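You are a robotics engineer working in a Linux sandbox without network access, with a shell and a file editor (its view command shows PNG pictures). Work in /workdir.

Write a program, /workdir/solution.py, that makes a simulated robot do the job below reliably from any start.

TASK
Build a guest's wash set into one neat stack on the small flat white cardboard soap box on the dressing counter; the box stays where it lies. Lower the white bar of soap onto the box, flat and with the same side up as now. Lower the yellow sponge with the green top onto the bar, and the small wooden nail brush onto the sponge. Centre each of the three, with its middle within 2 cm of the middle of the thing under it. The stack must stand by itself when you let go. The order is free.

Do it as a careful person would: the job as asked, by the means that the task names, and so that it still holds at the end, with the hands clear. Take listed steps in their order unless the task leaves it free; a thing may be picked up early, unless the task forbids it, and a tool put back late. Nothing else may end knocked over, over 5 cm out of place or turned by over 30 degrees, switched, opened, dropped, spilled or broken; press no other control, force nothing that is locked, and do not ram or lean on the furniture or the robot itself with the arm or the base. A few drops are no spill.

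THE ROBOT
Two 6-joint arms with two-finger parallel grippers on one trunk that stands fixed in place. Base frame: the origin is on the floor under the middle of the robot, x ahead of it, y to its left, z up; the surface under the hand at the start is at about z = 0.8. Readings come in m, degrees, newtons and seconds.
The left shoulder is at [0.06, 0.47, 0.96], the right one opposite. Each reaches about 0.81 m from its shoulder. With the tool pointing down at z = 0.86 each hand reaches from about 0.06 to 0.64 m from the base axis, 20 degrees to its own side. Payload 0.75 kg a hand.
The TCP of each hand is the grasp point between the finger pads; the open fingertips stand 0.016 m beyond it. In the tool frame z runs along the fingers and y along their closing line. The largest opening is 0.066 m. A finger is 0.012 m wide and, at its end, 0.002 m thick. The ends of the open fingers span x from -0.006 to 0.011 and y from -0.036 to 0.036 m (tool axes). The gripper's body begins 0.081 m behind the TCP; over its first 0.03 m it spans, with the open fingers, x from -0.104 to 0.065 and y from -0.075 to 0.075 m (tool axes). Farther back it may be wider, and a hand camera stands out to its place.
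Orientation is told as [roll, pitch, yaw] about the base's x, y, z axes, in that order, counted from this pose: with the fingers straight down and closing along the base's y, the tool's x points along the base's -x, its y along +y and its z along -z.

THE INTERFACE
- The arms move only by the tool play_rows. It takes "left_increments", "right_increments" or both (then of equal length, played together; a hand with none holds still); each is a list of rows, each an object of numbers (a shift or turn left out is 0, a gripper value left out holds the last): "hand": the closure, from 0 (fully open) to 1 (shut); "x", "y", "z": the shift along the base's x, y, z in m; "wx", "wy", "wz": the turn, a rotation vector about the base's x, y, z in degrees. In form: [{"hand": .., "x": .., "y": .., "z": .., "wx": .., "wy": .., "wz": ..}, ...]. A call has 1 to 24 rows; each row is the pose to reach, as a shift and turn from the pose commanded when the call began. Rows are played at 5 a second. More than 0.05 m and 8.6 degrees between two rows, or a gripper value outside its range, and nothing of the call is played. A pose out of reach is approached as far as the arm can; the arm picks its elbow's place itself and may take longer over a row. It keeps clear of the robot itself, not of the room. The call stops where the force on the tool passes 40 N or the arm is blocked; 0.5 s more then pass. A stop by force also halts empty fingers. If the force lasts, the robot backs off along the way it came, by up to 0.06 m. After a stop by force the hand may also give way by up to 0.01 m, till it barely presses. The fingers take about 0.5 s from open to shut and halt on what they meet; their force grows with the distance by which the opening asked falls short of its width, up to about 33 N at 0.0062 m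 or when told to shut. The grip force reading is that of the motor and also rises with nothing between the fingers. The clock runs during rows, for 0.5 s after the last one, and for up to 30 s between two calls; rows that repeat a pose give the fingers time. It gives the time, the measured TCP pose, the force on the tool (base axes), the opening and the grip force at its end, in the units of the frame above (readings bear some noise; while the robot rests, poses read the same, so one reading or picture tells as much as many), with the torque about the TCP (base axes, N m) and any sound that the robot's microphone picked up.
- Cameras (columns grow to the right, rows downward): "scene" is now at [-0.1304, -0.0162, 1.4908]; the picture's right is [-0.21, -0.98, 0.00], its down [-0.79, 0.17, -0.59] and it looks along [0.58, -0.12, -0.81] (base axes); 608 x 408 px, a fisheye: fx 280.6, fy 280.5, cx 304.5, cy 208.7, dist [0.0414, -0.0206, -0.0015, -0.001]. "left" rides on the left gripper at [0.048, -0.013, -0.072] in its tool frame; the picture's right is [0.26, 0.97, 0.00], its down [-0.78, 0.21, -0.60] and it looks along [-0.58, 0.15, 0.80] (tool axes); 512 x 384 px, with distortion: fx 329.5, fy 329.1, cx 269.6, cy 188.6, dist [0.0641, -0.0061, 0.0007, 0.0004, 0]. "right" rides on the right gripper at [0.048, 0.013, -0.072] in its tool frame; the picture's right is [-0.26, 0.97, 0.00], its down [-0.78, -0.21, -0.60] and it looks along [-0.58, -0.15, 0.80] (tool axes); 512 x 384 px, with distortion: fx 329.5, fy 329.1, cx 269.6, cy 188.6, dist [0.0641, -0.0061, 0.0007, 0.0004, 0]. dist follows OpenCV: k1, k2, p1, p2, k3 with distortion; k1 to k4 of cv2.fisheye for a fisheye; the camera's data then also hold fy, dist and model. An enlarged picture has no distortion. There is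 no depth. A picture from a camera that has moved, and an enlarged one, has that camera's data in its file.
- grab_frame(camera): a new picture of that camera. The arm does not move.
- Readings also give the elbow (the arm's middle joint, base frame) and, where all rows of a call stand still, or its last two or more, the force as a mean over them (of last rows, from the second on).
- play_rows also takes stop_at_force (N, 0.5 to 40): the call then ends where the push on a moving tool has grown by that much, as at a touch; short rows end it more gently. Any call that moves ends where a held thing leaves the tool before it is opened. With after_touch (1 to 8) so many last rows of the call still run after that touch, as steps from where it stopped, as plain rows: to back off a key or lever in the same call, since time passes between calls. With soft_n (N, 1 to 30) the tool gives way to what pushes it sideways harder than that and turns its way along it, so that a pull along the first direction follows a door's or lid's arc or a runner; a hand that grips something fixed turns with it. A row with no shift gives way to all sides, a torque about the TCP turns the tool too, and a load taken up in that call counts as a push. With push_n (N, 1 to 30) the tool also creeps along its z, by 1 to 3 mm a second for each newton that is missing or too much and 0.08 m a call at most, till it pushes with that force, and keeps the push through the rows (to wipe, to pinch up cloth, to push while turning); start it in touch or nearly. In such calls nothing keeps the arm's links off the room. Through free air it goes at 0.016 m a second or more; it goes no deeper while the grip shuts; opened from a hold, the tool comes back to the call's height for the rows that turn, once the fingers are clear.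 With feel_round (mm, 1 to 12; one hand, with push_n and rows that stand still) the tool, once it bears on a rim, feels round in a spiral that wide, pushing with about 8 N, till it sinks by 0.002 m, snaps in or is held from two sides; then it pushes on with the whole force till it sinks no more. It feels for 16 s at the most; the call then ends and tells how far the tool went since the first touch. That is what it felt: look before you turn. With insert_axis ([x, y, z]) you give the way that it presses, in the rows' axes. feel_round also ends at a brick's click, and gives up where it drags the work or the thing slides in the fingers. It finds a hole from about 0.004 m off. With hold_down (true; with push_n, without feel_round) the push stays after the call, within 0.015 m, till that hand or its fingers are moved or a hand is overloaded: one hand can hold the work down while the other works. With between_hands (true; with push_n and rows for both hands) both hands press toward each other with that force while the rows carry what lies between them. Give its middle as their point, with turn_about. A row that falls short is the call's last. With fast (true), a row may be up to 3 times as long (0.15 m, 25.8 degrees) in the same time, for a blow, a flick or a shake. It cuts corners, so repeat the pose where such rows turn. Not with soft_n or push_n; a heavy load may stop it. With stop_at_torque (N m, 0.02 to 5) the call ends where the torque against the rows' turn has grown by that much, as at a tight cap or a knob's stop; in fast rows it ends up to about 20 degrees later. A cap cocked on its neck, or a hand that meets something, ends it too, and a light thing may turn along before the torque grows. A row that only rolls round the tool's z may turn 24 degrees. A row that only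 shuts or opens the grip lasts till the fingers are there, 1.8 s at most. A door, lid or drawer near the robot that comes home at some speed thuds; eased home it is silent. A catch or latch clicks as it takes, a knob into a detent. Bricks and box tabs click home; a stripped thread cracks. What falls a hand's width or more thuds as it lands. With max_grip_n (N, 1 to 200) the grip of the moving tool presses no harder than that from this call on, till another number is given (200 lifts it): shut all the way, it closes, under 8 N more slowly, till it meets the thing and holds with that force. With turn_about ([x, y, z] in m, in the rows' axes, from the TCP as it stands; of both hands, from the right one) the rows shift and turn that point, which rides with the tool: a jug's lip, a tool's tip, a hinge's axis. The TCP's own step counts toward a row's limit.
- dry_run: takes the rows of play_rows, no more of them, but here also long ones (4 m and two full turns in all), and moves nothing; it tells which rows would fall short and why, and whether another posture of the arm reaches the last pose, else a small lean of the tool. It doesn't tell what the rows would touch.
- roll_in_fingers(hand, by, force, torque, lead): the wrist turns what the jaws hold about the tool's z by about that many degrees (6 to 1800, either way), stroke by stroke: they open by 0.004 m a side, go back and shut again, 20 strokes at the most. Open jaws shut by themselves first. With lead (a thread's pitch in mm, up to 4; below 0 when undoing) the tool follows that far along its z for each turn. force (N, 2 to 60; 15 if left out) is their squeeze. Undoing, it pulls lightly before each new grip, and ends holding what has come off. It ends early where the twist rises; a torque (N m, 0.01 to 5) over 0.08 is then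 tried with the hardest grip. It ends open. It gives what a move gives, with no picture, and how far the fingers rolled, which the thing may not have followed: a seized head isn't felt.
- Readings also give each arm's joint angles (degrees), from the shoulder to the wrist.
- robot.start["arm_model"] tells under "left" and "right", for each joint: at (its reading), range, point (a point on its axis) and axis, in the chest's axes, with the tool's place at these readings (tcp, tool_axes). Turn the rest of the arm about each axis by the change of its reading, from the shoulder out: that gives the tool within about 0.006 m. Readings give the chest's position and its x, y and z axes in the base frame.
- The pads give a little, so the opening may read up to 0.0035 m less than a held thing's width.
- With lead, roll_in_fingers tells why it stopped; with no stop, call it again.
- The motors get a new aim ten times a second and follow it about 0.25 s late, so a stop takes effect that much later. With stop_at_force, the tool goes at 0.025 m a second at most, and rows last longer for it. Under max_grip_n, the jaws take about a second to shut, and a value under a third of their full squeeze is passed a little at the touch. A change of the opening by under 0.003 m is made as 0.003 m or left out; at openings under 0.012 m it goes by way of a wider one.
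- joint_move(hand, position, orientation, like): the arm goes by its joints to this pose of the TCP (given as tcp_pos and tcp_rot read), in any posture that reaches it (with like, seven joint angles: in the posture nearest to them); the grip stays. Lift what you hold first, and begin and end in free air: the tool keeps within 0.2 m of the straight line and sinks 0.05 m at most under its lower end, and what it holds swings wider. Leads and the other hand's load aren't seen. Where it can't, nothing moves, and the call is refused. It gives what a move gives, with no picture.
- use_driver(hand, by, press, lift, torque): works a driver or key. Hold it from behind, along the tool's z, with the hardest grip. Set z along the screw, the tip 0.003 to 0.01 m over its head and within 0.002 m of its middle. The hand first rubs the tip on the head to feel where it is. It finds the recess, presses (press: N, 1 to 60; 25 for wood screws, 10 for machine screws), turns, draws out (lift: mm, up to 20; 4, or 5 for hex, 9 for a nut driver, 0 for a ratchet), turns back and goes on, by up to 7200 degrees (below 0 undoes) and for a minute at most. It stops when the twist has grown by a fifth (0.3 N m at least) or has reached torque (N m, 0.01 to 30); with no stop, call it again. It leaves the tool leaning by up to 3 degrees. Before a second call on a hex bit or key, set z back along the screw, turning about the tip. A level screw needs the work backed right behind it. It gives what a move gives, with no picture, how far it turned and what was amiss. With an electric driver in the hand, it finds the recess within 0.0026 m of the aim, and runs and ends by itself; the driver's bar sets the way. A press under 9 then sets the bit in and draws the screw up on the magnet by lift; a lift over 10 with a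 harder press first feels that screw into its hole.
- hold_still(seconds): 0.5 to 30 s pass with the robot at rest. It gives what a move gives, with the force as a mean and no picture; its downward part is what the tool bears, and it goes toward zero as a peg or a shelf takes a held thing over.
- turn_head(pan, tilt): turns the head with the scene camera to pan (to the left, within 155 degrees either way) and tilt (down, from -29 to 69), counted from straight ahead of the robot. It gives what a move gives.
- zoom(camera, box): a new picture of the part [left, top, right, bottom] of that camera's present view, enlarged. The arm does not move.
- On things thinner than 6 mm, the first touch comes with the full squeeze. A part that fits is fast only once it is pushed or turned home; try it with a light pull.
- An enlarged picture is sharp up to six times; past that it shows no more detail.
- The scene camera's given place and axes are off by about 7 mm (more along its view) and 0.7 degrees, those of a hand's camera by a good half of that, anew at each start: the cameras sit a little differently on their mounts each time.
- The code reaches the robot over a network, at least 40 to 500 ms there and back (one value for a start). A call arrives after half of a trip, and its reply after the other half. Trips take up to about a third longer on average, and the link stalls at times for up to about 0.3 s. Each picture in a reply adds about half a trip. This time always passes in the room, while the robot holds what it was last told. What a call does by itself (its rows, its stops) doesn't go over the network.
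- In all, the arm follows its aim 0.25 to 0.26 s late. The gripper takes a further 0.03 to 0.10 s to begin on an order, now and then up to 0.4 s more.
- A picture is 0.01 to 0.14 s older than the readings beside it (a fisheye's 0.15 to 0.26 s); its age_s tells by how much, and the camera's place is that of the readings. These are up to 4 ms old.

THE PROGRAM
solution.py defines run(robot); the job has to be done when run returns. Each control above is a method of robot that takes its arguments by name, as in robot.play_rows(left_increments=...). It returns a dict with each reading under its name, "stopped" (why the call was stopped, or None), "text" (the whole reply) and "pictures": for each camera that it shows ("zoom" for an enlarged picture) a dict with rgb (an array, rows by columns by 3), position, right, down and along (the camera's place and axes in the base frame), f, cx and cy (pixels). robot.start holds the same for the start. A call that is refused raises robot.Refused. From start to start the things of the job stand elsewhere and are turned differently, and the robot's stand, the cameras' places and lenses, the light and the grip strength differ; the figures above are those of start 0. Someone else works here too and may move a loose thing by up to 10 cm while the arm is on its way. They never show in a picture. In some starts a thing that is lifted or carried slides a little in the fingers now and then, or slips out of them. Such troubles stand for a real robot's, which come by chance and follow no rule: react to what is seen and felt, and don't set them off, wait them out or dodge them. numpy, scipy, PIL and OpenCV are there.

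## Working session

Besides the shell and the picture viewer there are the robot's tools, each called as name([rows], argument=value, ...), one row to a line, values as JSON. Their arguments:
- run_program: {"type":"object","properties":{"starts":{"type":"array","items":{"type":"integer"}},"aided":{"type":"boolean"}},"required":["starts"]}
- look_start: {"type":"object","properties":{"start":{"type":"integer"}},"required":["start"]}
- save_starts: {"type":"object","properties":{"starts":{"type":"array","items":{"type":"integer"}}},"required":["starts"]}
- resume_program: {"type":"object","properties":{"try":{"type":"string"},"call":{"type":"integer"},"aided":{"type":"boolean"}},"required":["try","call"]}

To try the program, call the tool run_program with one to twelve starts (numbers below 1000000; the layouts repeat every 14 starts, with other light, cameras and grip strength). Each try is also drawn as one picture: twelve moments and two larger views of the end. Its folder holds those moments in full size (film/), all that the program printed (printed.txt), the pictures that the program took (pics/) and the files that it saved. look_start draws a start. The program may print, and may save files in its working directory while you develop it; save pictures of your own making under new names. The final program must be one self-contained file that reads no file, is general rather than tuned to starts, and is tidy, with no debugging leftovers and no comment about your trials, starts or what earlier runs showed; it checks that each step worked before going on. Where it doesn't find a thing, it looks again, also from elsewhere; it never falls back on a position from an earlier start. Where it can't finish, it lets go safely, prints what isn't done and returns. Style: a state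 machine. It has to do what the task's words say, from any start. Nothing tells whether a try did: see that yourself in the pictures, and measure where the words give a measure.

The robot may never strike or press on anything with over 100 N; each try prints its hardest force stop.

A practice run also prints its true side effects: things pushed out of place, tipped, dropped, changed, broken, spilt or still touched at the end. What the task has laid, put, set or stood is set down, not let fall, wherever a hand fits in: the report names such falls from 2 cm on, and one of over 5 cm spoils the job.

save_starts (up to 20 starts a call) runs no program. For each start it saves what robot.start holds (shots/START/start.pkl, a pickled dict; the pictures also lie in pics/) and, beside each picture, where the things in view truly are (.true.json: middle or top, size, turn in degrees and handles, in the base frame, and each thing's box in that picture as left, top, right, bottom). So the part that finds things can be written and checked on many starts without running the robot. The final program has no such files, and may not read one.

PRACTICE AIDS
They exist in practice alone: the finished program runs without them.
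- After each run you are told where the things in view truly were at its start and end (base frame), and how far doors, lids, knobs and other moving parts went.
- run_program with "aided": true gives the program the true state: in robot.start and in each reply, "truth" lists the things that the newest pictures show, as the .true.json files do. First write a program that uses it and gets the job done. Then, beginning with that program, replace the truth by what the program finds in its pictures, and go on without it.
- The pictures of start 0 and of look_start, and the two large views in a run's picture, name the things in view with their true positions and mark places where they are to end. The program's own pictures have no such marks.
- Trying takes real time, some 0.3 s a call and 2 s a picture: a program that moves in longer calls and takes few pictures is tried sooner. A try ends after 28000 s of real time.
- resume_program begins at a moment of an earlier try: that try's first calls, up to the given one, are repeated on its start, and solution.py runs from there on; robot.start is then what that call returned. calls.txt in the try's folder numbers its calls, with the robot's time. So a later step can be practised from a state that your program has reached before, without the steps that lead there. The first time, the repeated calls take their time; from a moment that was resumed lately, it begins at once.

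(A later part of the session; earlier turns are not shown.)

```bash
cd /workdir && cat src/p6_job.py
```

```text
# ------------------------------------------------------------------------------ state machine

HEAD_VIEWS = ((4, 48, (185, 130, 425, 290)), (-12, 52, (140, 90, 470, 310)), (22, 52, (140, 90, 470, 310)))
HAND_VIEWS = (("left", 0.31, 0.26), ("left", 0.31, 0.1), ("right", 0.31, -0.08))
CENTRED = 0.016
EMPTY = 0.008
DOUBTFUL = 2
MOST_TROUBLES = 16
MOST_MOVES = 30


class State(Enum):
    PREPARE = auto()
    SURVEY = auto()
    SEARCH = auto()
    PLAN = auto()
    SHOVE = auto()
    AIM = auto()
    APPROACH = auto()
    GRASP = auto()
    CARRY = auto()
    LOWER = auto()
    OVERTURN = auto()
    RELEASE = auto()
    RETREAT = auto()
    RECOVER = auto()
    GIVE_UP = auto()
    DONE = auto()


class Job:
    """Each state is a method that does one step, checks it and names the next state.

    Doubts count how often in a row a thing was not as it seemed; a doubtful one is moved before all else.
    """

    def __init__(self, robot):
        self.rig = Rig(robot)
        self.arms = {side: Arm(self.rig, side) for side in SHOULDERS}
        self.arm = self.arms["left"]
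        self.things, self.pile, self.last_seen, self.doubts = {}, {"box": Spot(BOX)}, {}, Counter()
        self.overview = self.planner = self.move = self.sighting = self.aimed = self.held = self.seat = None
        self.failed_states, self.moves, self.attempts = [], 0, 0

    def run(self):
        state = State.PREPARE
        while state is not State.DONE:
            try:
                state = getattr(self, state.name.lower())()
            except Trouble as trouble:
                print(f"{state.name}: {trouble}")
                self.failed_states.append(state)
                state = State.RECOVER if len(self.failed_states) < 2 * MOST_TROUBLES else State.GIVE_UP

    # What the states share.

    def obstacles(self, without=None):
        if self.planner is None:
            return [everywhere(COUNTER_Z + 0.1)]
        return [everywhere(COUNTER_Z - 0.015), self.planner.clutter, *obstacles_of(self.things, without)]

    def head_view(self, pan, tilt, box):
        self.rig.call("turn_head", pan=pan, tilt=tilt)
        return View(self.rig.picture("zoom", camera="scene", box=list(box)))

    def hand_view(self, side, x, y):
        self.arm = self.arms[side]
        self.arm.travel((attitude(0, 10), np.array([x, y, 1.02])), self.obstacles())
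        view = self.arm.look()
        self.arm.park(self.obstacles())
        return view

    def take_in(self, view):
        """Add what a view shows to the known things; true once all four are known."""
        self.things = with_loose(view, self.things) if self.things else interpret(view, self.pile)
        self.last_seen.update(self.things)
        return len(self.things) == len(LAYERS)

    def glimpse_rest(self):
        """Take patches of colour for the things that lie askew; true if each has one."""
        things = self.things or with_loose(self.overview, {"box": self.last_seen["box"]})
        patches = {name: glimpse(without_things(self.overview, things), name, self.last_seen.get(name, things["box"]))
                   for name in LAYERS if name not in things}
        if None in patches.values():
            return False
        self.things = {**things, **patches}
        self.doubts |= Counter(dict.fromkeys(patches, DOUBTFUL))
        return True

    def begin(self, move):
        self.move, self.arm, self.aimed, self.attempts = move, self.arms[move.side], None, 0
        if not move.grip.force:
            return State.SHOVE
        return State.AIM if move.target.is_stacked else State.APPROACH

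    def settle_over(self, pile, goal, height):
        """Find a pile from above and come down to a height over a goal pose on or beside it."""
        arm, top = self.arm, list(pile.values())[-1]
        sighting, middle = Sighting(arm, pile, self.things), top.point + UP * 0.6 * top.shape.size[2]
        high, low = raised(goal, height + 0.035), raised(goal, height)
        arm.travel(peeking(high, middle), self.obstacles())
        sighting.find()
        for pose in (high, low):
            arm.glide(sighting.reading(peeking(pose, middle)))
            sighting.follow()
        sighting.fix_tilt()
        arm.glide(sighting.reading(low))
        return sighting

    def settle_beside(self, spot, goal):
        """Come over a goal pose, guided by the nearest thing beyond doubt if there is one near a spot."""
        known = [name for name in self.things.keys() - list(self.pile)[:-1]
                 if self.doubts[name] < DOUBTFUL and self.things[name].distance(spot) < 0.1]
        if not known:
            self.arm.travel(raised(goal, 0.05), self.obstacles())
            return Sighting(self.arm, {}, {})
        guide = min(known, key=lambda name: self.things[name].distance(spot))
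        self.doubts[guide] += 1
        sighting = self.settle_over(self.pile if guide in self.pile else {guide: self.things[guide]}, goal, 0.05)
        self.doubts[guide] = 0
        return sighting

    def holding(self):
        return self.held is not None and self.arm.opening > EMPTY

    def check_hold(self):
        if not self.holding():
            raise Trouble(f"the {self.move.name} is not in the fingers")

    def let_go(self):
        self.arm.let_go(self.move.grip.opening)
        self.held = None

    def release_pose(self):
        return (self.aimed or self.sighting).reading(compose(self.move.target.frame, inverse(self.held)))

    # The states.

    def prepare(self):
        """Take both hands out of the head camera's sight and measure their cameras' mounts."""
        for arm in self.arms.values():
            self.arm = arm
            arm.park(self.obstacles())
            arm.anchor()
            for _ in range(2):
                if arm.calibrate():
                    break
                arm.glide((arm.command[0], arm.command[1] + [0.05, 0, 0]), 0.025)
        return State.SURVEY

    def survey(self):
        self.things, self.overview = {}, self.head_view(*HEAD_VIEWS[0])
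        return State.PLAN if self.take_in(self.overview) else State.SEARCH

    def search(self):
        """Look for what is missing with the head turned, then by colour, then with the hands' cameras."""
        found = (any(map(self.take_in, starmap(self.head_view, HEAD_VIEWS)))
                 or self.move and self.glimpse_rest()
                 or any(map(self.take_in, starmap(self.hand_view, HAND_VIEWS)))
                 or self.last_seen and self.glimpse_rest())
        return State.PLAN if found else State.GIVE_UP

    def plan(self):
        """Judge the stack as it stands, and choose the next move."""
        things = self.things
        self.planner = planner = self.planner or Planner(*clutter_and_edge(self.overview, things))
        self.pile = pile = {name: things[name] for name in LAYERS if name == "box" or things[name].is_stacked}
        *covered, top = pile
        sound = all(upper in pile and pile[lower].distance(pile[upper]) < CENTRED
                    for lower, upper in zip(covered, LAYERS[1:]))
        if sound and top == LAYERS[-1]:
            print("The stack stands.")
            return State.DONE
        self.moves += 1
        if self.moves > MOST_MOVES or len(self.failed_states) > MOST_TROUBLES:
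            return State.GIVE_UP
        unfit = [name for name in LAYERS[1:] if name not in covered
                 and (things[name].is_standing or self.doubts[name] >= DOUBTFUL)]
        if not unfit:
            return self.begin(planner.next_move(things, pile) if sound else planner.aside(top, things, pile))
        name = min(unfit, key=self.doubts.get)
        liftable = name == top and not things[name].is_standing and self.doubts[name] < 2 * DOUBTFUL
        return self.begin(planner.aside(name, things, pile) if liftable else planner.shove(name, things))

    def shove(self):
        """Push a thing that stands, leans or has no room for the fingers, so that it lies flat and free."""
        move, arm = self.move, self.arm
        start, end = (compose(spot.frame, move.grip.frame) for spot in (move.source, move.target))
        arm.set_opening(move.grip.opening)
        sighting = self.settle_beside(move.source, start)
        self.doubts[move.name] += 1
        start, end = sighting.reading(start), sighting.reading(end)
        arm.line_up(start, 0.026)
        arm.sink(start, start[1][2])
        if arm.pose[1][2] > start[1][2] + 0.014:
            raise Trouble(f"the fingers do not get down behind the {move.name}")
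        arm.steer(end[1])
        arm.steer(end[1] + (start[1] - end[1]) * 0.012 / move.source.distance(move.target))
        arm.rise(0.035)
        self.things[move.name], self.doubts[move.name] = move.target, 0
        return State.RETREAT

    def aim(self):
        """Measure the stack with the empty hand, from the posture in which it will set the thing down."""
        move, arm, top = self.move, self.arm, list(self.pile)[-1]
        goal = compose(move.target.frame, move.grip.frame)
        self.doubts[top] += 1
        self.aimed = self.settle_over(self.pile, goal, 0.03)
        self.aimed.follow()
        pose = self.aimed.reading(goal)
        arm.creep(pose, min(0.0, pose[1][2] + 0.016 - arm.pose[1][2]))
        self.aimed.follow()
        self.doubts[top] = 0
        arm.rise(0.02)
        return State.APPROACH

    def approach(self):
        """Come down around the thing, steered by the hand camera.

        After a mishap the soap may lie upside down, which shows by its lack of lettering.
        """
        move, arm = self.move, self.arm
        goal = compose(move.source.frame, move.grip.frame)
        self.doubts[move.name] += 1
        arm.set_opening(move.grip.opening)
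        pile = {**self.pile, move.name: move.source} if move.source.is_stacked else {move.name: move.source}
        self.sighting = sighting = self.settle_over(pile, goal, 0.05)
        sighting.follow()
        if move.name == "soap":
            self.move = replace(move, source=rocked(sighting.view, move.source))
            if self.failed_states and move.target.is_stacked and lettering(sighting.view, move.source.frame) is None:
                print("The soap lies upside down.")
                arm.park(self.obstacles())
                return self.begin(self.planner.overturning("soap", self.things, self.pile))
        for height in (0.038, 0.028, 0.017, 0.007, 0.0):
            mark = raised(goal, height)
            for _ in range(5):
                pose = sighting.reading(mark)
                arm.creep(pose, min(0.0, pose[1][2] - arm.pose[1][2]))
                sighting.follow()
                along, across, above = (sighting.true(arm.pose)[1] - mark[1]) @ turn(UP * angles_of(goal[0])[0])
                if abs(across) < 0.002 and abs(along) < 0.003 and above < 0.003:
                    break
            else:
                raise Trouble(f"the hand does not settle over the {move.name}")
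        return State.GRASP

    def grasp(self):
        """Close the fingers, which centres the thing between them, and lift it; put it back if it slides."""
        move, arm, start = self.move, self.arm, self.arm.pose
        axes, point = compose(inverse(self.sighting.true(start)), move.source.frame)
        arm.set_opening(0.0, move.grip.force)
        width = arm.opening
        if not move.grip.widths[0] < width < move.grip.widths[1]:
            self.let_go()
            raise Trouble(f"the fingers do not close on the {move.name}")
        self.held, self.doubts[move.name] = (axes, point - (axes @ move.grip.frame[1] + point) * [0, 1, 0]), 0
        self.seat = arm.look().maps["sponge"] if move.name == "sponge" else None
        arm.rise(0.015)
        self.check_hold()
        if width - arm.opening > 0.003 * (1 + self.failed_states.count(State.GRASP)):
            arm.sink(start, start[1][2])
            self.let_go()
            raise Trouble(f"the {move.name} slides in the fingers")
        return State.CARRY

    def carry(self):
        """Bring the thing over its place. The sponge may swing about its corner, and then is unfit for the stack."""
        move, arm = self.move, self.arm
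        if move.target.is_stacked:
            self.pile[move.name] = move.target
        load = placed(move.source.footprint(), compose(self.held, inverse(move.source.frame)))
        arm.travel(raised(self.release_pose(), 0.055), self.obstacles(move.name), load)
        self.check_hold()
        if self.aimed and self.seat is not None and overlap(self.seat, arm.look().maps["sponge"]) < 0.8:
            self.attempts += 1
            raise Trouble("the sponge has swung in the fingers")
        return State.OVERTURN if move.target.is_overturned else State.LOWER

    def lower(self):
        """Allow for a slide in the fingers, line up, and come down until the thing is borne.

        Pressed onto the soap, the sponge would squeeze out sideways, so there the height alone counts.
        """
        arm, move = self.arm, self.move
        if move.name != "sponge":
            self.held = reseated(arm, move.source.shape, self.held)
        goal = self.release_pose()
        arm.rise(goal[1][2] + 0.03 - arm.pose[1][2])
        arm.glide(raised(goal, 0.045))
        arm.line_up(goal, 0.022)
        if move.name == "sponge":
            arm.sink(goal, goal[1][2] - (0.001 if self.aimed else 0.004))
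        elif move.name == "brush" and self.aimed:
            arm.sink(goal, goal[1][2] + 0.005)
        elif not arm.sink(goal, goal[1][2] - 0.02):
            raise Trouble(f"nothing bears the {move.name}")
        self.check_hold()
        return State.RELEASE

    def overturn(self):
        """Stand the thing on its end, so that it comes to lie on its other face when it is let go."""
        arm, goal = self.arm, self.release_pose()
        arm.glide(raised(goal, 0.03))
        arm.steer(goal[1])
        self.check_hold()
        return State.RELEASE

    def release(self):
        move, arm = self.move, self.arm
        self.let_go()
        self.things[move.name] = move.target
        if arm.opening < move.grip.opening - 0.004:
            raise Trouble("the fingers do not open")
        arm.rise(0.035)
        return State.RETREAT

    def retreat(self):
        self.arm.park(self.obstacles())
        return State.SURVEY

    def recover(self):
        """Try again with what is still held, else take it back; with an empty hand, start afresh."""
        arm, move = self.arm, self.move
        if move is not None:
            self.planner.shun(move)
        if self.held is not None:
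            arm.set_opening(0.0, move.grip.force)
        if self.holding():
            self.attempts += 1
            if self.attempts > 1:
                self.move, self.aimed = replace(move, target=move.source), None
            arm.rise(0.015)
            return State.CARRY
        if self.held is not None:
            self.let_go()
        arm.rise(0.035)
        if self.failed_states[-1] is State.RETREAT:
            arm.anchor()
        return State.RETREAT if self.planner else State.PREPARE

    def give_up(self):
        """Set down what is still held right where it is, and tell what is not done."""
        with suppress(Trouble):
            if self.holding():
                self.arm.sink(self.arm.pose, COUNTER_Z)
                self.release()
        undone = [name for name in LAYERS[1:] if name not in self.things or not self.things[name].is_stacked]
        print("Not done:", ", ".join(undone) or "centring")
        return State.DONE


def run(robot):
    Job(robot).run()
```

```bash
cd /workdir && cat src/p1_base.py src/p2_vision.py
```

```text
"""Stack a bar of soap, a sponge and a nail brush on a soap box with two arms.

The head camera surveys the counter, a planner picks the next move (straight onto the stack, or by
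way of a free spot where one arm cannot reach both ends), and the hand camera steers each grasp
and measures each target. A new survey after every move checks the outcome.
"""
from collections import Counter
from contextlib import suppress
from copy import copy
from dataclasses import dataclass, field, replace
from enum import Enum, auto
from itertools import product, starmap

import cv2
import numpy as np
from scipy.linalg import block_diag
from scipy.ndimage import gaussian_filter1d, map_coordinates, maximum_filter1d, minimum_filter, minimum_filter1d
from scipy.spatial.transform import Rotation

COUNTER_Z = 0.8
LAYERS = ("box", "soap", "sponge", "brush")
UP = np.array([0.0, 0.0, 1.0])


# ---------------------------------------------------------------------------------- geometry

def turn(vector):
    """Rotation matrix of a rotation vector in degrees."""
    return cv2.Rodrigues(np.radians(np.asarray(vector, float)))[0]


def turn_vector(matrix):
    return Rotation.from_matrix(matrix).as_rotvec(degrees=True)


def attitude(yaw, lean=0.0, roll=0.0):
    """The tool's axes; with no angles the fingers point down and close along the base's y."""
    angles = np.stack(np.broadcast_arrays(roll, lean, yaw), axis=-1)
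    return Rotation.from_euler("xyz", angles, degrees=True).as_matrix() * [-1, 1, -1]


def angles_of(axes):
    """The yaw, lean and roll of the tool's axes."""
    return Rotation.from_matrix(axes * [-1, 1, -1]).as_euler("xyz", degrees=True)[::-1]


def compose(outer, inner):
    """Chain two frames, each a pair of axes and origin."""
    return outer[0] @ inner[0], outer[0] @ inner[1] + outer[1]


def inverse(frame):
    return frame[0].T, -frame[0].T @ frame[1]


def placed(points, frame):
    return points @ frame[0].T + frame[1]


def raised(frame, height):
    return frame[0], frame[1] + UP * height


def wrap(angle, period=360.0):
    return (angle + period / 2) % period - period / 2


def ramp(value, low, high):
    """0 at low, 1 at high, straight between."""
    return np.clip((value - low) / (high - low), 0.0, 1.0)


def rounded_solid(length, width, corner, profile):
    """Vertices of a convex solid: rounded rectangles at the (height, inset) pairs of profile."""
    vertices = []
    for (height, inset), quarter, step in product(profile, range(4), range(7)):
        radius = max(corner - inset, 0.0)
        angle, diagonal = np.radians(90 * quarter + 15 * step), np.radians(90 * quarter + 45)
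        vertices.append([
            np.sign(np.cos(diagonal)) * (length / 2 - inset - radius) + radius * np.cos(angle),
            np.sign(np.sin(diagonal)) * (width / 2 - inset - radius) + radius * np.sin(angle),
            height])
    return np.array(vertices)


@dataclass(frozen=True, eq=False)
class Shape:
    """A thing in one posture; its frame lies in the middle of its underside, x lengthwise.

    The vertices give the outline of its main colour; parts are its layers, each a colour and vertices.
    """
    size: tuple
    colour: str
    vertices: np.ndarray
    parts: tuple = ()

    def tumbled(self, *vector):
        """The same thing, resting on the face that a turn brings down."""
        rotation = turn(vector)
        size = np.abs(rotation) @ self.size
        frame = rotation, (UP * size[2] - rotation @ UP * self.size[2]) / 2
        return Shape(tuple(size), self.colour, placed(self.vertices, frame),
                     tuple((colour, placed(vertices, frame)) for colour, vertices in self.parts))


def slab(length, width, corner, bottom, top, bevel):
    return rounded_solid(length, width, corner, [
        (bottom, bevel), (bottom + 1.6 * bevel, 0.0), (top - 1.6 * bevel, 0.0), (top, bevel)])


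BOX = Shape((0.092, 0.062, 0.034), "carton", slab(0.092, 0.061, 0.007, 0.0, 0.034, 0.0023))
SOAP = Shape((0.087, 0.057, 0.030), "white", rounded_solid(0.087, 0.055, 0.023, [
    (0.015 + 0.015 * np.sin(angle), 0.011 * (1 - np.cos(angle))) for angle in np.radians(np.arange(-90, 91, 15))]))
SPONGE = Shape((0.096, 0.066, 0.032), "sponge", slab(0.096, 0.0655, 0.0075, 0.0, 0.032, 0.0017), (
    ("yellow", slab(0.096, 0.0655, 0.0075, 0.0, 0.0245, 0.0017)),
    ("green", slab(0.096, 0.0655, 0.0075, 0.0245, 0.032, 0.0017))))
WOOD = slab(0.095, 0.036, 0.012, 0.015, 0.034, 0.0025)
BRUSH = Shape((0.095, 0.036, 0.034), "wood", WOOD, (
    ("bristles", slab(0.082, 0.025, 0.006, 0.0, 0.015, 0.0)), ("wood", WOOD)))
ROLLS = ((180, 0, 0), (90, 0, 0), (-90, 0, 0))
UPENDS = (-120 * np.ones(3) / np.sqrt(3), 120 * np.array([1, -1, 1]) / np.sqrt(3))
POSTURES = {"box": [BOX], "soap": [SOAP],
            "sponge": [SPONGE, *starmap(SPONGE.tumbled, ROLLS + UPENDS)],
            "brush": [BRUSH, *starmap(BRUSH.tumbled, ROLLS)]}


@dataclass(frozen=True)
class Spot:
    """How a thing lies: its posture, the middle of its underside, its heading and its tilts about x and y."""
    shape: Shape
    x: float = 0.45
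    y: float = 0.0
    z: float = COUNTER_Z
    yaw: float = 0.0
    tilt_x: float = 0.0
    tilt_y: float = 0.0

    @property
    def point(self):
        return np.array([self.x, self.y, self.z])

    @property
    def frame(self):
        return turn([self.tilt_x, self.tilt_y, 0]) @ turn(UP * self.yaw), self.point

    @property
    def top(self):
        return self.z + self.shape.size[2]

    @property
    def is_standing(self):
        return self.shape.size[2] > 0.05

    @property
    def is_overturned(self):
        return np.hypot(self.tilt_x, self.tilt_y) > 90

    @property
    def is_stacked(self):
        return self.z > COUNTER_Z + 0.02 and not self.is_overturned

    def moved(self, dx, dy, dyaw=0.0):
        return replace(self, x=self.x + dx, y=self.y + dy, yaw=wrap(self.yaw + dyaw))

    def distance(self, other):
        return float(np.hypot(self.x - other.x, self.y - other.y))

    def footprint(self, inset=0.0):
        """Points spread over the underside."""
        length, width = np.array(self.shape.size[:2]) / 2 - inset
        return placed(np.array(list(product(np.linspace(-length, length, 5), (-width, 0, width), [0]))), self.frame)

    def covers(self, points):
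        """Whether any of the points is over or under the thing."""
        local = placed(np.atleast_2d(points), inverse(self.frame))
        return bool(np.all(np.abs(local[:, :2]) < np.array(self.shape.size[:2]) / 2, axis=1).any())


def shapes_of(things):
    return {name: spot.shape for name, spot in things.items()}


# ------------------------------------------------------------------------------------ vision

class View:
    """A picture with its camera, and maps of how well each pixel fits each thing's colour."""

    def __init__(self, picture, offset=0.0, counter=None):
        self.picture = picture
        self.position = np.asarray(picture["position"], float) + offset
        self.axes = np.array([picture[axis] for axis in ("right", "down", "along")], float)
        self.rgb = cv2.GaussianBlur(picture["rgb"].astype(np.float32), (0, 0), 0.9)
        self.height, self.width = self.rgb.shape[:2]
        self.hidden = np.zeros((self.height, self.width), np.uint8)
        self.pixels_per_m = picture["f"] * abs(self.axes[2, 2]) / (self.position[2] - COUNTER_Z)
        self._classify(counter)

    def _classify(self, counter):
        """Colours count relative to the counter's, which takes out the light's cast."""
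        log = np.log(self.rgb + 4)
        tones = np.dstack([log[..., 0] - log[..., 1], log[..., 2] - log[..., 1], log.mean(2)])
        samples = tones[::4, ::4].reshape(-1, 3)
        samples = samples[samples[:, 2] > np.percentile(samples[:, 2], 90) - 0.8]
        share = 30 if counter is None else 5
        counter = np.median(samples, axis=0) if counter is None else counter
        for _ in range(3):
            near = np.linalg.norm(samples[:, :2] - counter[:2], axis=1)
            counter = np.median(samples[near <= max(0.05, np.percentile(near, share))], axis=0)
        self.counter = counter
        red, blue, light = np.moveaxis(tones - counter, 2, 0)
        lit = ramp(light, -1.0, -0.7)
        white = ramp(blue - red, 0.04, 0.12) * ramp(red, -0.2, -0.14) * ramp(blue, 0.34, 0.26) * lit
        green = ramp(red, -0.2, -0.4) * ramp(blue, 0.0, -0.1)
        yellow = ramp(blue + red, -0.2, -0.4) * ramp(blue, -0.25, -0.4)
        wood = ramp(red - blue, 0.13, 0.27) * ramp(red, 0.03, 0.09) * ramp(red, 0.45, 0.35) * lit
        self.tones = red, blue, light
        self.maps = {
            "white": white,
            "green": green,
            "yellow": yellow * (1 - green),
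            "sponge": np.maximum(green, yellow),
            "dark": ramp(light, -0.8, -1.2) * (1 - green)}
        lettering = cv2.getStructuringElement(cv2.MORPH_ELLIPSE, (int(0.005 * self.pixels_per_m) * 2 + 1,) * 2)
        self.maps["carton"] = cv2.morphologyEx(white, cv2.MORPH_CLOSE, lettering)
        self.maps["wood"] = cv2.morphologyEx(wood * (1 - yellow), cv2.MORPH_CLOSE, lettering)
        ink = ramp(cv2.morphologyEx(light, cv2.MORPH_BLACKHAT, lettering), 0.1, 0.25)
        self.maps["print"] = cv2.dilate(ink, lettering)
        mottling = cv2.cornerMinEigenVal(light, int(0.004 * self.pixels_per_m) * 2 + 1)
        self.maps["bristles"] = ramp(mottling, 0.025 ** 2, 0.05 ** 2)

    def shifted(self, motion):
        """The same picture with its camera moved by a frame."""
        twin = copy(self)
        twin.position, twin.axes = motion[0] @ self.position + motion[1], self.axes @ motion[0].T
        return twin

    def project(self, points):
        local = (points - self.position) @ self.axes.T
        flat = local[..., :2] / np.maximum(local[..., 2:], 0.005)
        radius = np.maximum(np.linalg.norm(flat, axis=-1, keepdims=True), 1e-9)
        picture = self.picture
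        if picture.get("model") == "fisheye":
            angle = np.arctan(radius)
            flat = flat * angle * np.polyval([*picture["dist"][::-1], 1], angle ** 2) / radius
        elif picture.get("model") == "radial":
            k1, k2 = picture["dist"][:2]
            flat = flat * np.polyval([k2, k1, 1], np.minimum(radius, 1.5) ** 2)
        return flat * [picture["f"], picture.get("fy", picture["f"])] + [picture["cx"], picture["cy"]]

    def outline(self, vertices, frame, count=90):
        """Points of a convex solid, in its own frame, evenly spread along its outline."""
        pixels = self.project(placed(vertices, frame))
        loop = cv2.convexHull(pixels.astype(np.float32), returnPoints=False).ravel()
        loop = np.append(loop, loop[0])
        arc = np.append(0, np.cumsum(np.linalg.norm(np.diff(vertices[loop], axis=0), axis=1)))
        steps = (np.arange(count) + 0.5) * arc[-1] / count
        return np.column_stack([np.interp(steps, arc, vertices[loop, axis]) for axis in range(3)])

    def silhouette(self, vertices, frame):
        mask = np.zeros((self.height, self.width), np.uint8)
        hull = cv2.convexHull(self.project(placed(vertices, frame)).astype(np.float32))
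        return cv2.fillConvexPoly(mask, np.int32(hull * 8), 1, shift=3)

    def layers(self, shape, frame):
        """The colour and the vertices of each part of a thing, the nearest last."""
        return sorted(shape.parts or [(shape.colour, shape.vertices)],
                      key=lambda part: -np.linalg.norm(placed(part[1].mean(axis=0), frame) - self.position))

    def sample(self, image, pixels, outside=0.0):
        return map_coordinates(image, [pixels[..., 1], pixels[..., 0]], output=np.float32, order=1, cval=outside)


def find_edges(view, colour, pixels, blocked, backdrop, span):
    """Seek along an outline's normals for a sharp edge with the colour inside and not outside.

    Against the backdrop, which has that colour too, any sharp edge counts. Gives the normals, the
    distance to the edge along each, its strength, and which were in sight.
    """
    tangents = np.roll(pixels, -1, axis=0) - np.roll(pixels, 1, axis=0)
    normals = tangents[:, ::-1] * [1, -1] / (np.linalg.norm(tangents, axis=1, keepdims=True) + 1e-9)
    normals *= np.sign(np.sum(normals * (pixels - pixels.mean(axis=0))))
    rim = int(np.clip(np.median(np.linalg.norm(np.diff(pixels, axis=0), axis=1)) * 1.5, 3, 14))
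    steps = np.arange(-span - rim - 2, span + 6.01, 0.5)
    lines = pixels[:, None] + steps[:, None] * normals[:, None]
    clear = view.sample(blocked, lines, outside=1.0) < 0.01
    usable = minimum_filter1d(clear, 13, axis=1) & (np.abs(steps) <= span)
    share = gaussian_filter1d(view.sample(view.maps[colour], lines), 2, axis=1)
    inside = maximum_filter1d(share, 2 * rim + 1, axis=1, origin=rim)
    outside = np.roll(share * (1 - view.sample(backdrop, lines)), -6, axis=1)
    gate = np.maximum(inside - outside, 0) * usable
    colours = np.stack([view.sample(view.rgb[..., channel], lines) for channel in range(3)])
    contrast = np.linalg.norm(gaussian_filter1d(np.log(colours + 30), 1.5, axis=2, order=1), axis=0)
    merit = gate * np.sqrt(contrast) * (1 - 0.4 * (steps / span) ** 2)
    best = np.argmax(merit, axis=1)
    strength = (gate * ramp(contrast, 0.003, 0.012))[np.arange(len(pixels)), best]
    peak = (contrast * (np.abs(steps - steps[best][:, None]) <= 2)) ** 4 + 1e-20
    return normals, peak @ steps / peak.sum(axis=1), strength, usable[:, np.argmin(np.abs(steps))]


def fit(view, shapes, frames_of, mean, information, spans, start=None):
    """Move solids until their outlines lie on the picture's edges, seeking within each span in turn.

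    frames_of turns the parameters into a frame for each solid; mean and information are the prior.
    Gives the parameters, their information matrix and the support for each solid.
    """
    values = np.array(mean if start is None else start, float)
    probes = np.diag(0.02 / np.sqrt(np.diag(information)))
    for span in spans:
        frames = frames_of(values)
        probed = [frames_of(values + probe) for probe in probes]
        masks = {name: view.silhouette(shapes[name].vertices, frame) for name, frame in frames.items()}
        rows, misses, weights, support = [], [], [], {}
        for name, frame in frames.items():
            points = view.outline(shapes[name].vertices, frame)
            pixels = view.project(placed(points, frame))
            blocked, backdrop = surroundings(view, name, frames, masks, span)
            normals, miss, strength, in_sight = find_edges(view, shapes[name].colour, pixels, blocked, backdrop, span)
            shifts = [view.project(placed(points, moved[name])) - pixels for moved in probed]
            rows.append(np.einsum("knc,nc->nk", shifts, normals) / np.diag(probes))
            misses.append(miss)
            weights.append(ramp(strength, 0.15, 0.5))
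            on_edge = in_sight & (strength > 0.2) & (np.abs(miss) < 2.5)
            support[name] = Support(in_sight.mean(), on_edge.sum() / max(in_sight.sum(), 1))
        rows, misses, weights = np.vstack(rows), np.concatenate(misses), np.concatenate(weights)
        change, scale = np.zeros(len(values)), max(0.8, span / 4)
        for softness in (4, 2, 1, 1):
            trust = weights / (1 + ((misses - rows @ change) / (softness * scale)) ** 2) / (3 * scale) ** 2
            posterior = information + rows.T @ (rows * trust[:, None])
            change = np.linalg.solve(posterior, rows.T @ (trust * misses) + information @ (mean - values))
        values = values + change
    return values, posterior, support


def surroundings(view, name, frames, masks, span):
    """The pixels in which a solid's outline cannot be seen, and those with its own colour behind it.

    The soap's faint rim against the white box counts only in the last, fine steps of a fit, and
    the box's rim close beside it not at all.
    """
    blocked, backdrop, point = view.hidden.copy(), np.zeros_like(view.hidden), frames[name][1]
    margin = np.ones((int(0.005 * view.pixels_per_m) * 2 + 1,) * 2)
    for other in frames.keys() - {name}:
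        other_point = frames[other][1]
        if abs(other_point[2] - point[2]) > 0.02:
            in_front = other_point[2] > point[2]
        else:
            in_front = np.linalg.norm(other_point - view.position) < np.linalg.norm(point - view.position)
        alike, fine = {name, other} == {"soap", "box"}, span < 0.004 * view.pixels_per_m
        if alike and fine and in_front:
            blocked |= cv2.dilate(masks[other], margin)
        elif alike and fine:
            backdrop |= cv2.dilate(masks[other], margin)
        elif alike or in_front:
            blocked |= masks[other]
    return blocked, backdrop


def lettering(view, frame):
    """Where the lettering on the soap's top lies off its middle, in its frame; None if none shows."""
    cell = 0.0004
    points = np.stack(np.broadcast_arrays(np.arange(-0.032, 0.032, cell)[:, None],
                                          np.arange(-0.014, 0.014, cell), 0.0), axis=-1)
    pixels = view.project(placed(points + UP * SOAP.size[2], frame))
    clear = minimum_filter(view.sample(view.hidden, pixels, outside=1.0) < 0.01, 9)
    ink = cv2.morphologyEx(view.sample(view.tones[2], pixels), cv2.MORPH_BLACKHAT, np.ones((9, 9)))
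    ink = ramp(ink, 0.035, 0.06) * clear
    if ink.sum() * cell ** 2 < 2e-5:
        return None
    return np.average(points.reshape(-1, 3), axis=0, weights=ink.ravel()) * [clear.mean() > 0.9, 1, 0]


def overlap(first, second):
    """How far two maps agree, from 0 to 1."""
    return np.minimum(first, second).sum() / max(np.maximum(first, second).sum(), 1.0)


def rocked(view, spot):
    """The soap's spot, tilted about its middle as its lettering shows; its outline tells too little."""
    offset, half = lettering(view, spot.frame), SOAP.size[2] / 2
    if offset is None or np.linalg.norm(offset * [0.5, 1, 0]) < 0.0016:
        return spot
    top = spot.frame[0] @ (offset + UP * half)
    top /= np.linalg.norm(top)
    tilt = np.degrees(np.cross(UP, top) / np.sinc(np.arccos(top[2]) / np.pi))
    return Spot(SOAP, *(placed(UP * half, spot.frame) - top * half), spot.yaw, *tilt[:2])


@dataclass(frozen=True)
class Support:
    """The share of an outline that is in sight, and the share of that which lies on edges."""
    in_sight: float
    confirmed: float


def confirmed(support):
    """The share of all outlines in sight that lies on edges; little in sight counts for less."""
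    return sum(share.in_sight * share.confirmed for share in support.values()) / max(
        sum(share.in_sight for share in support.values()), 0.35)
```

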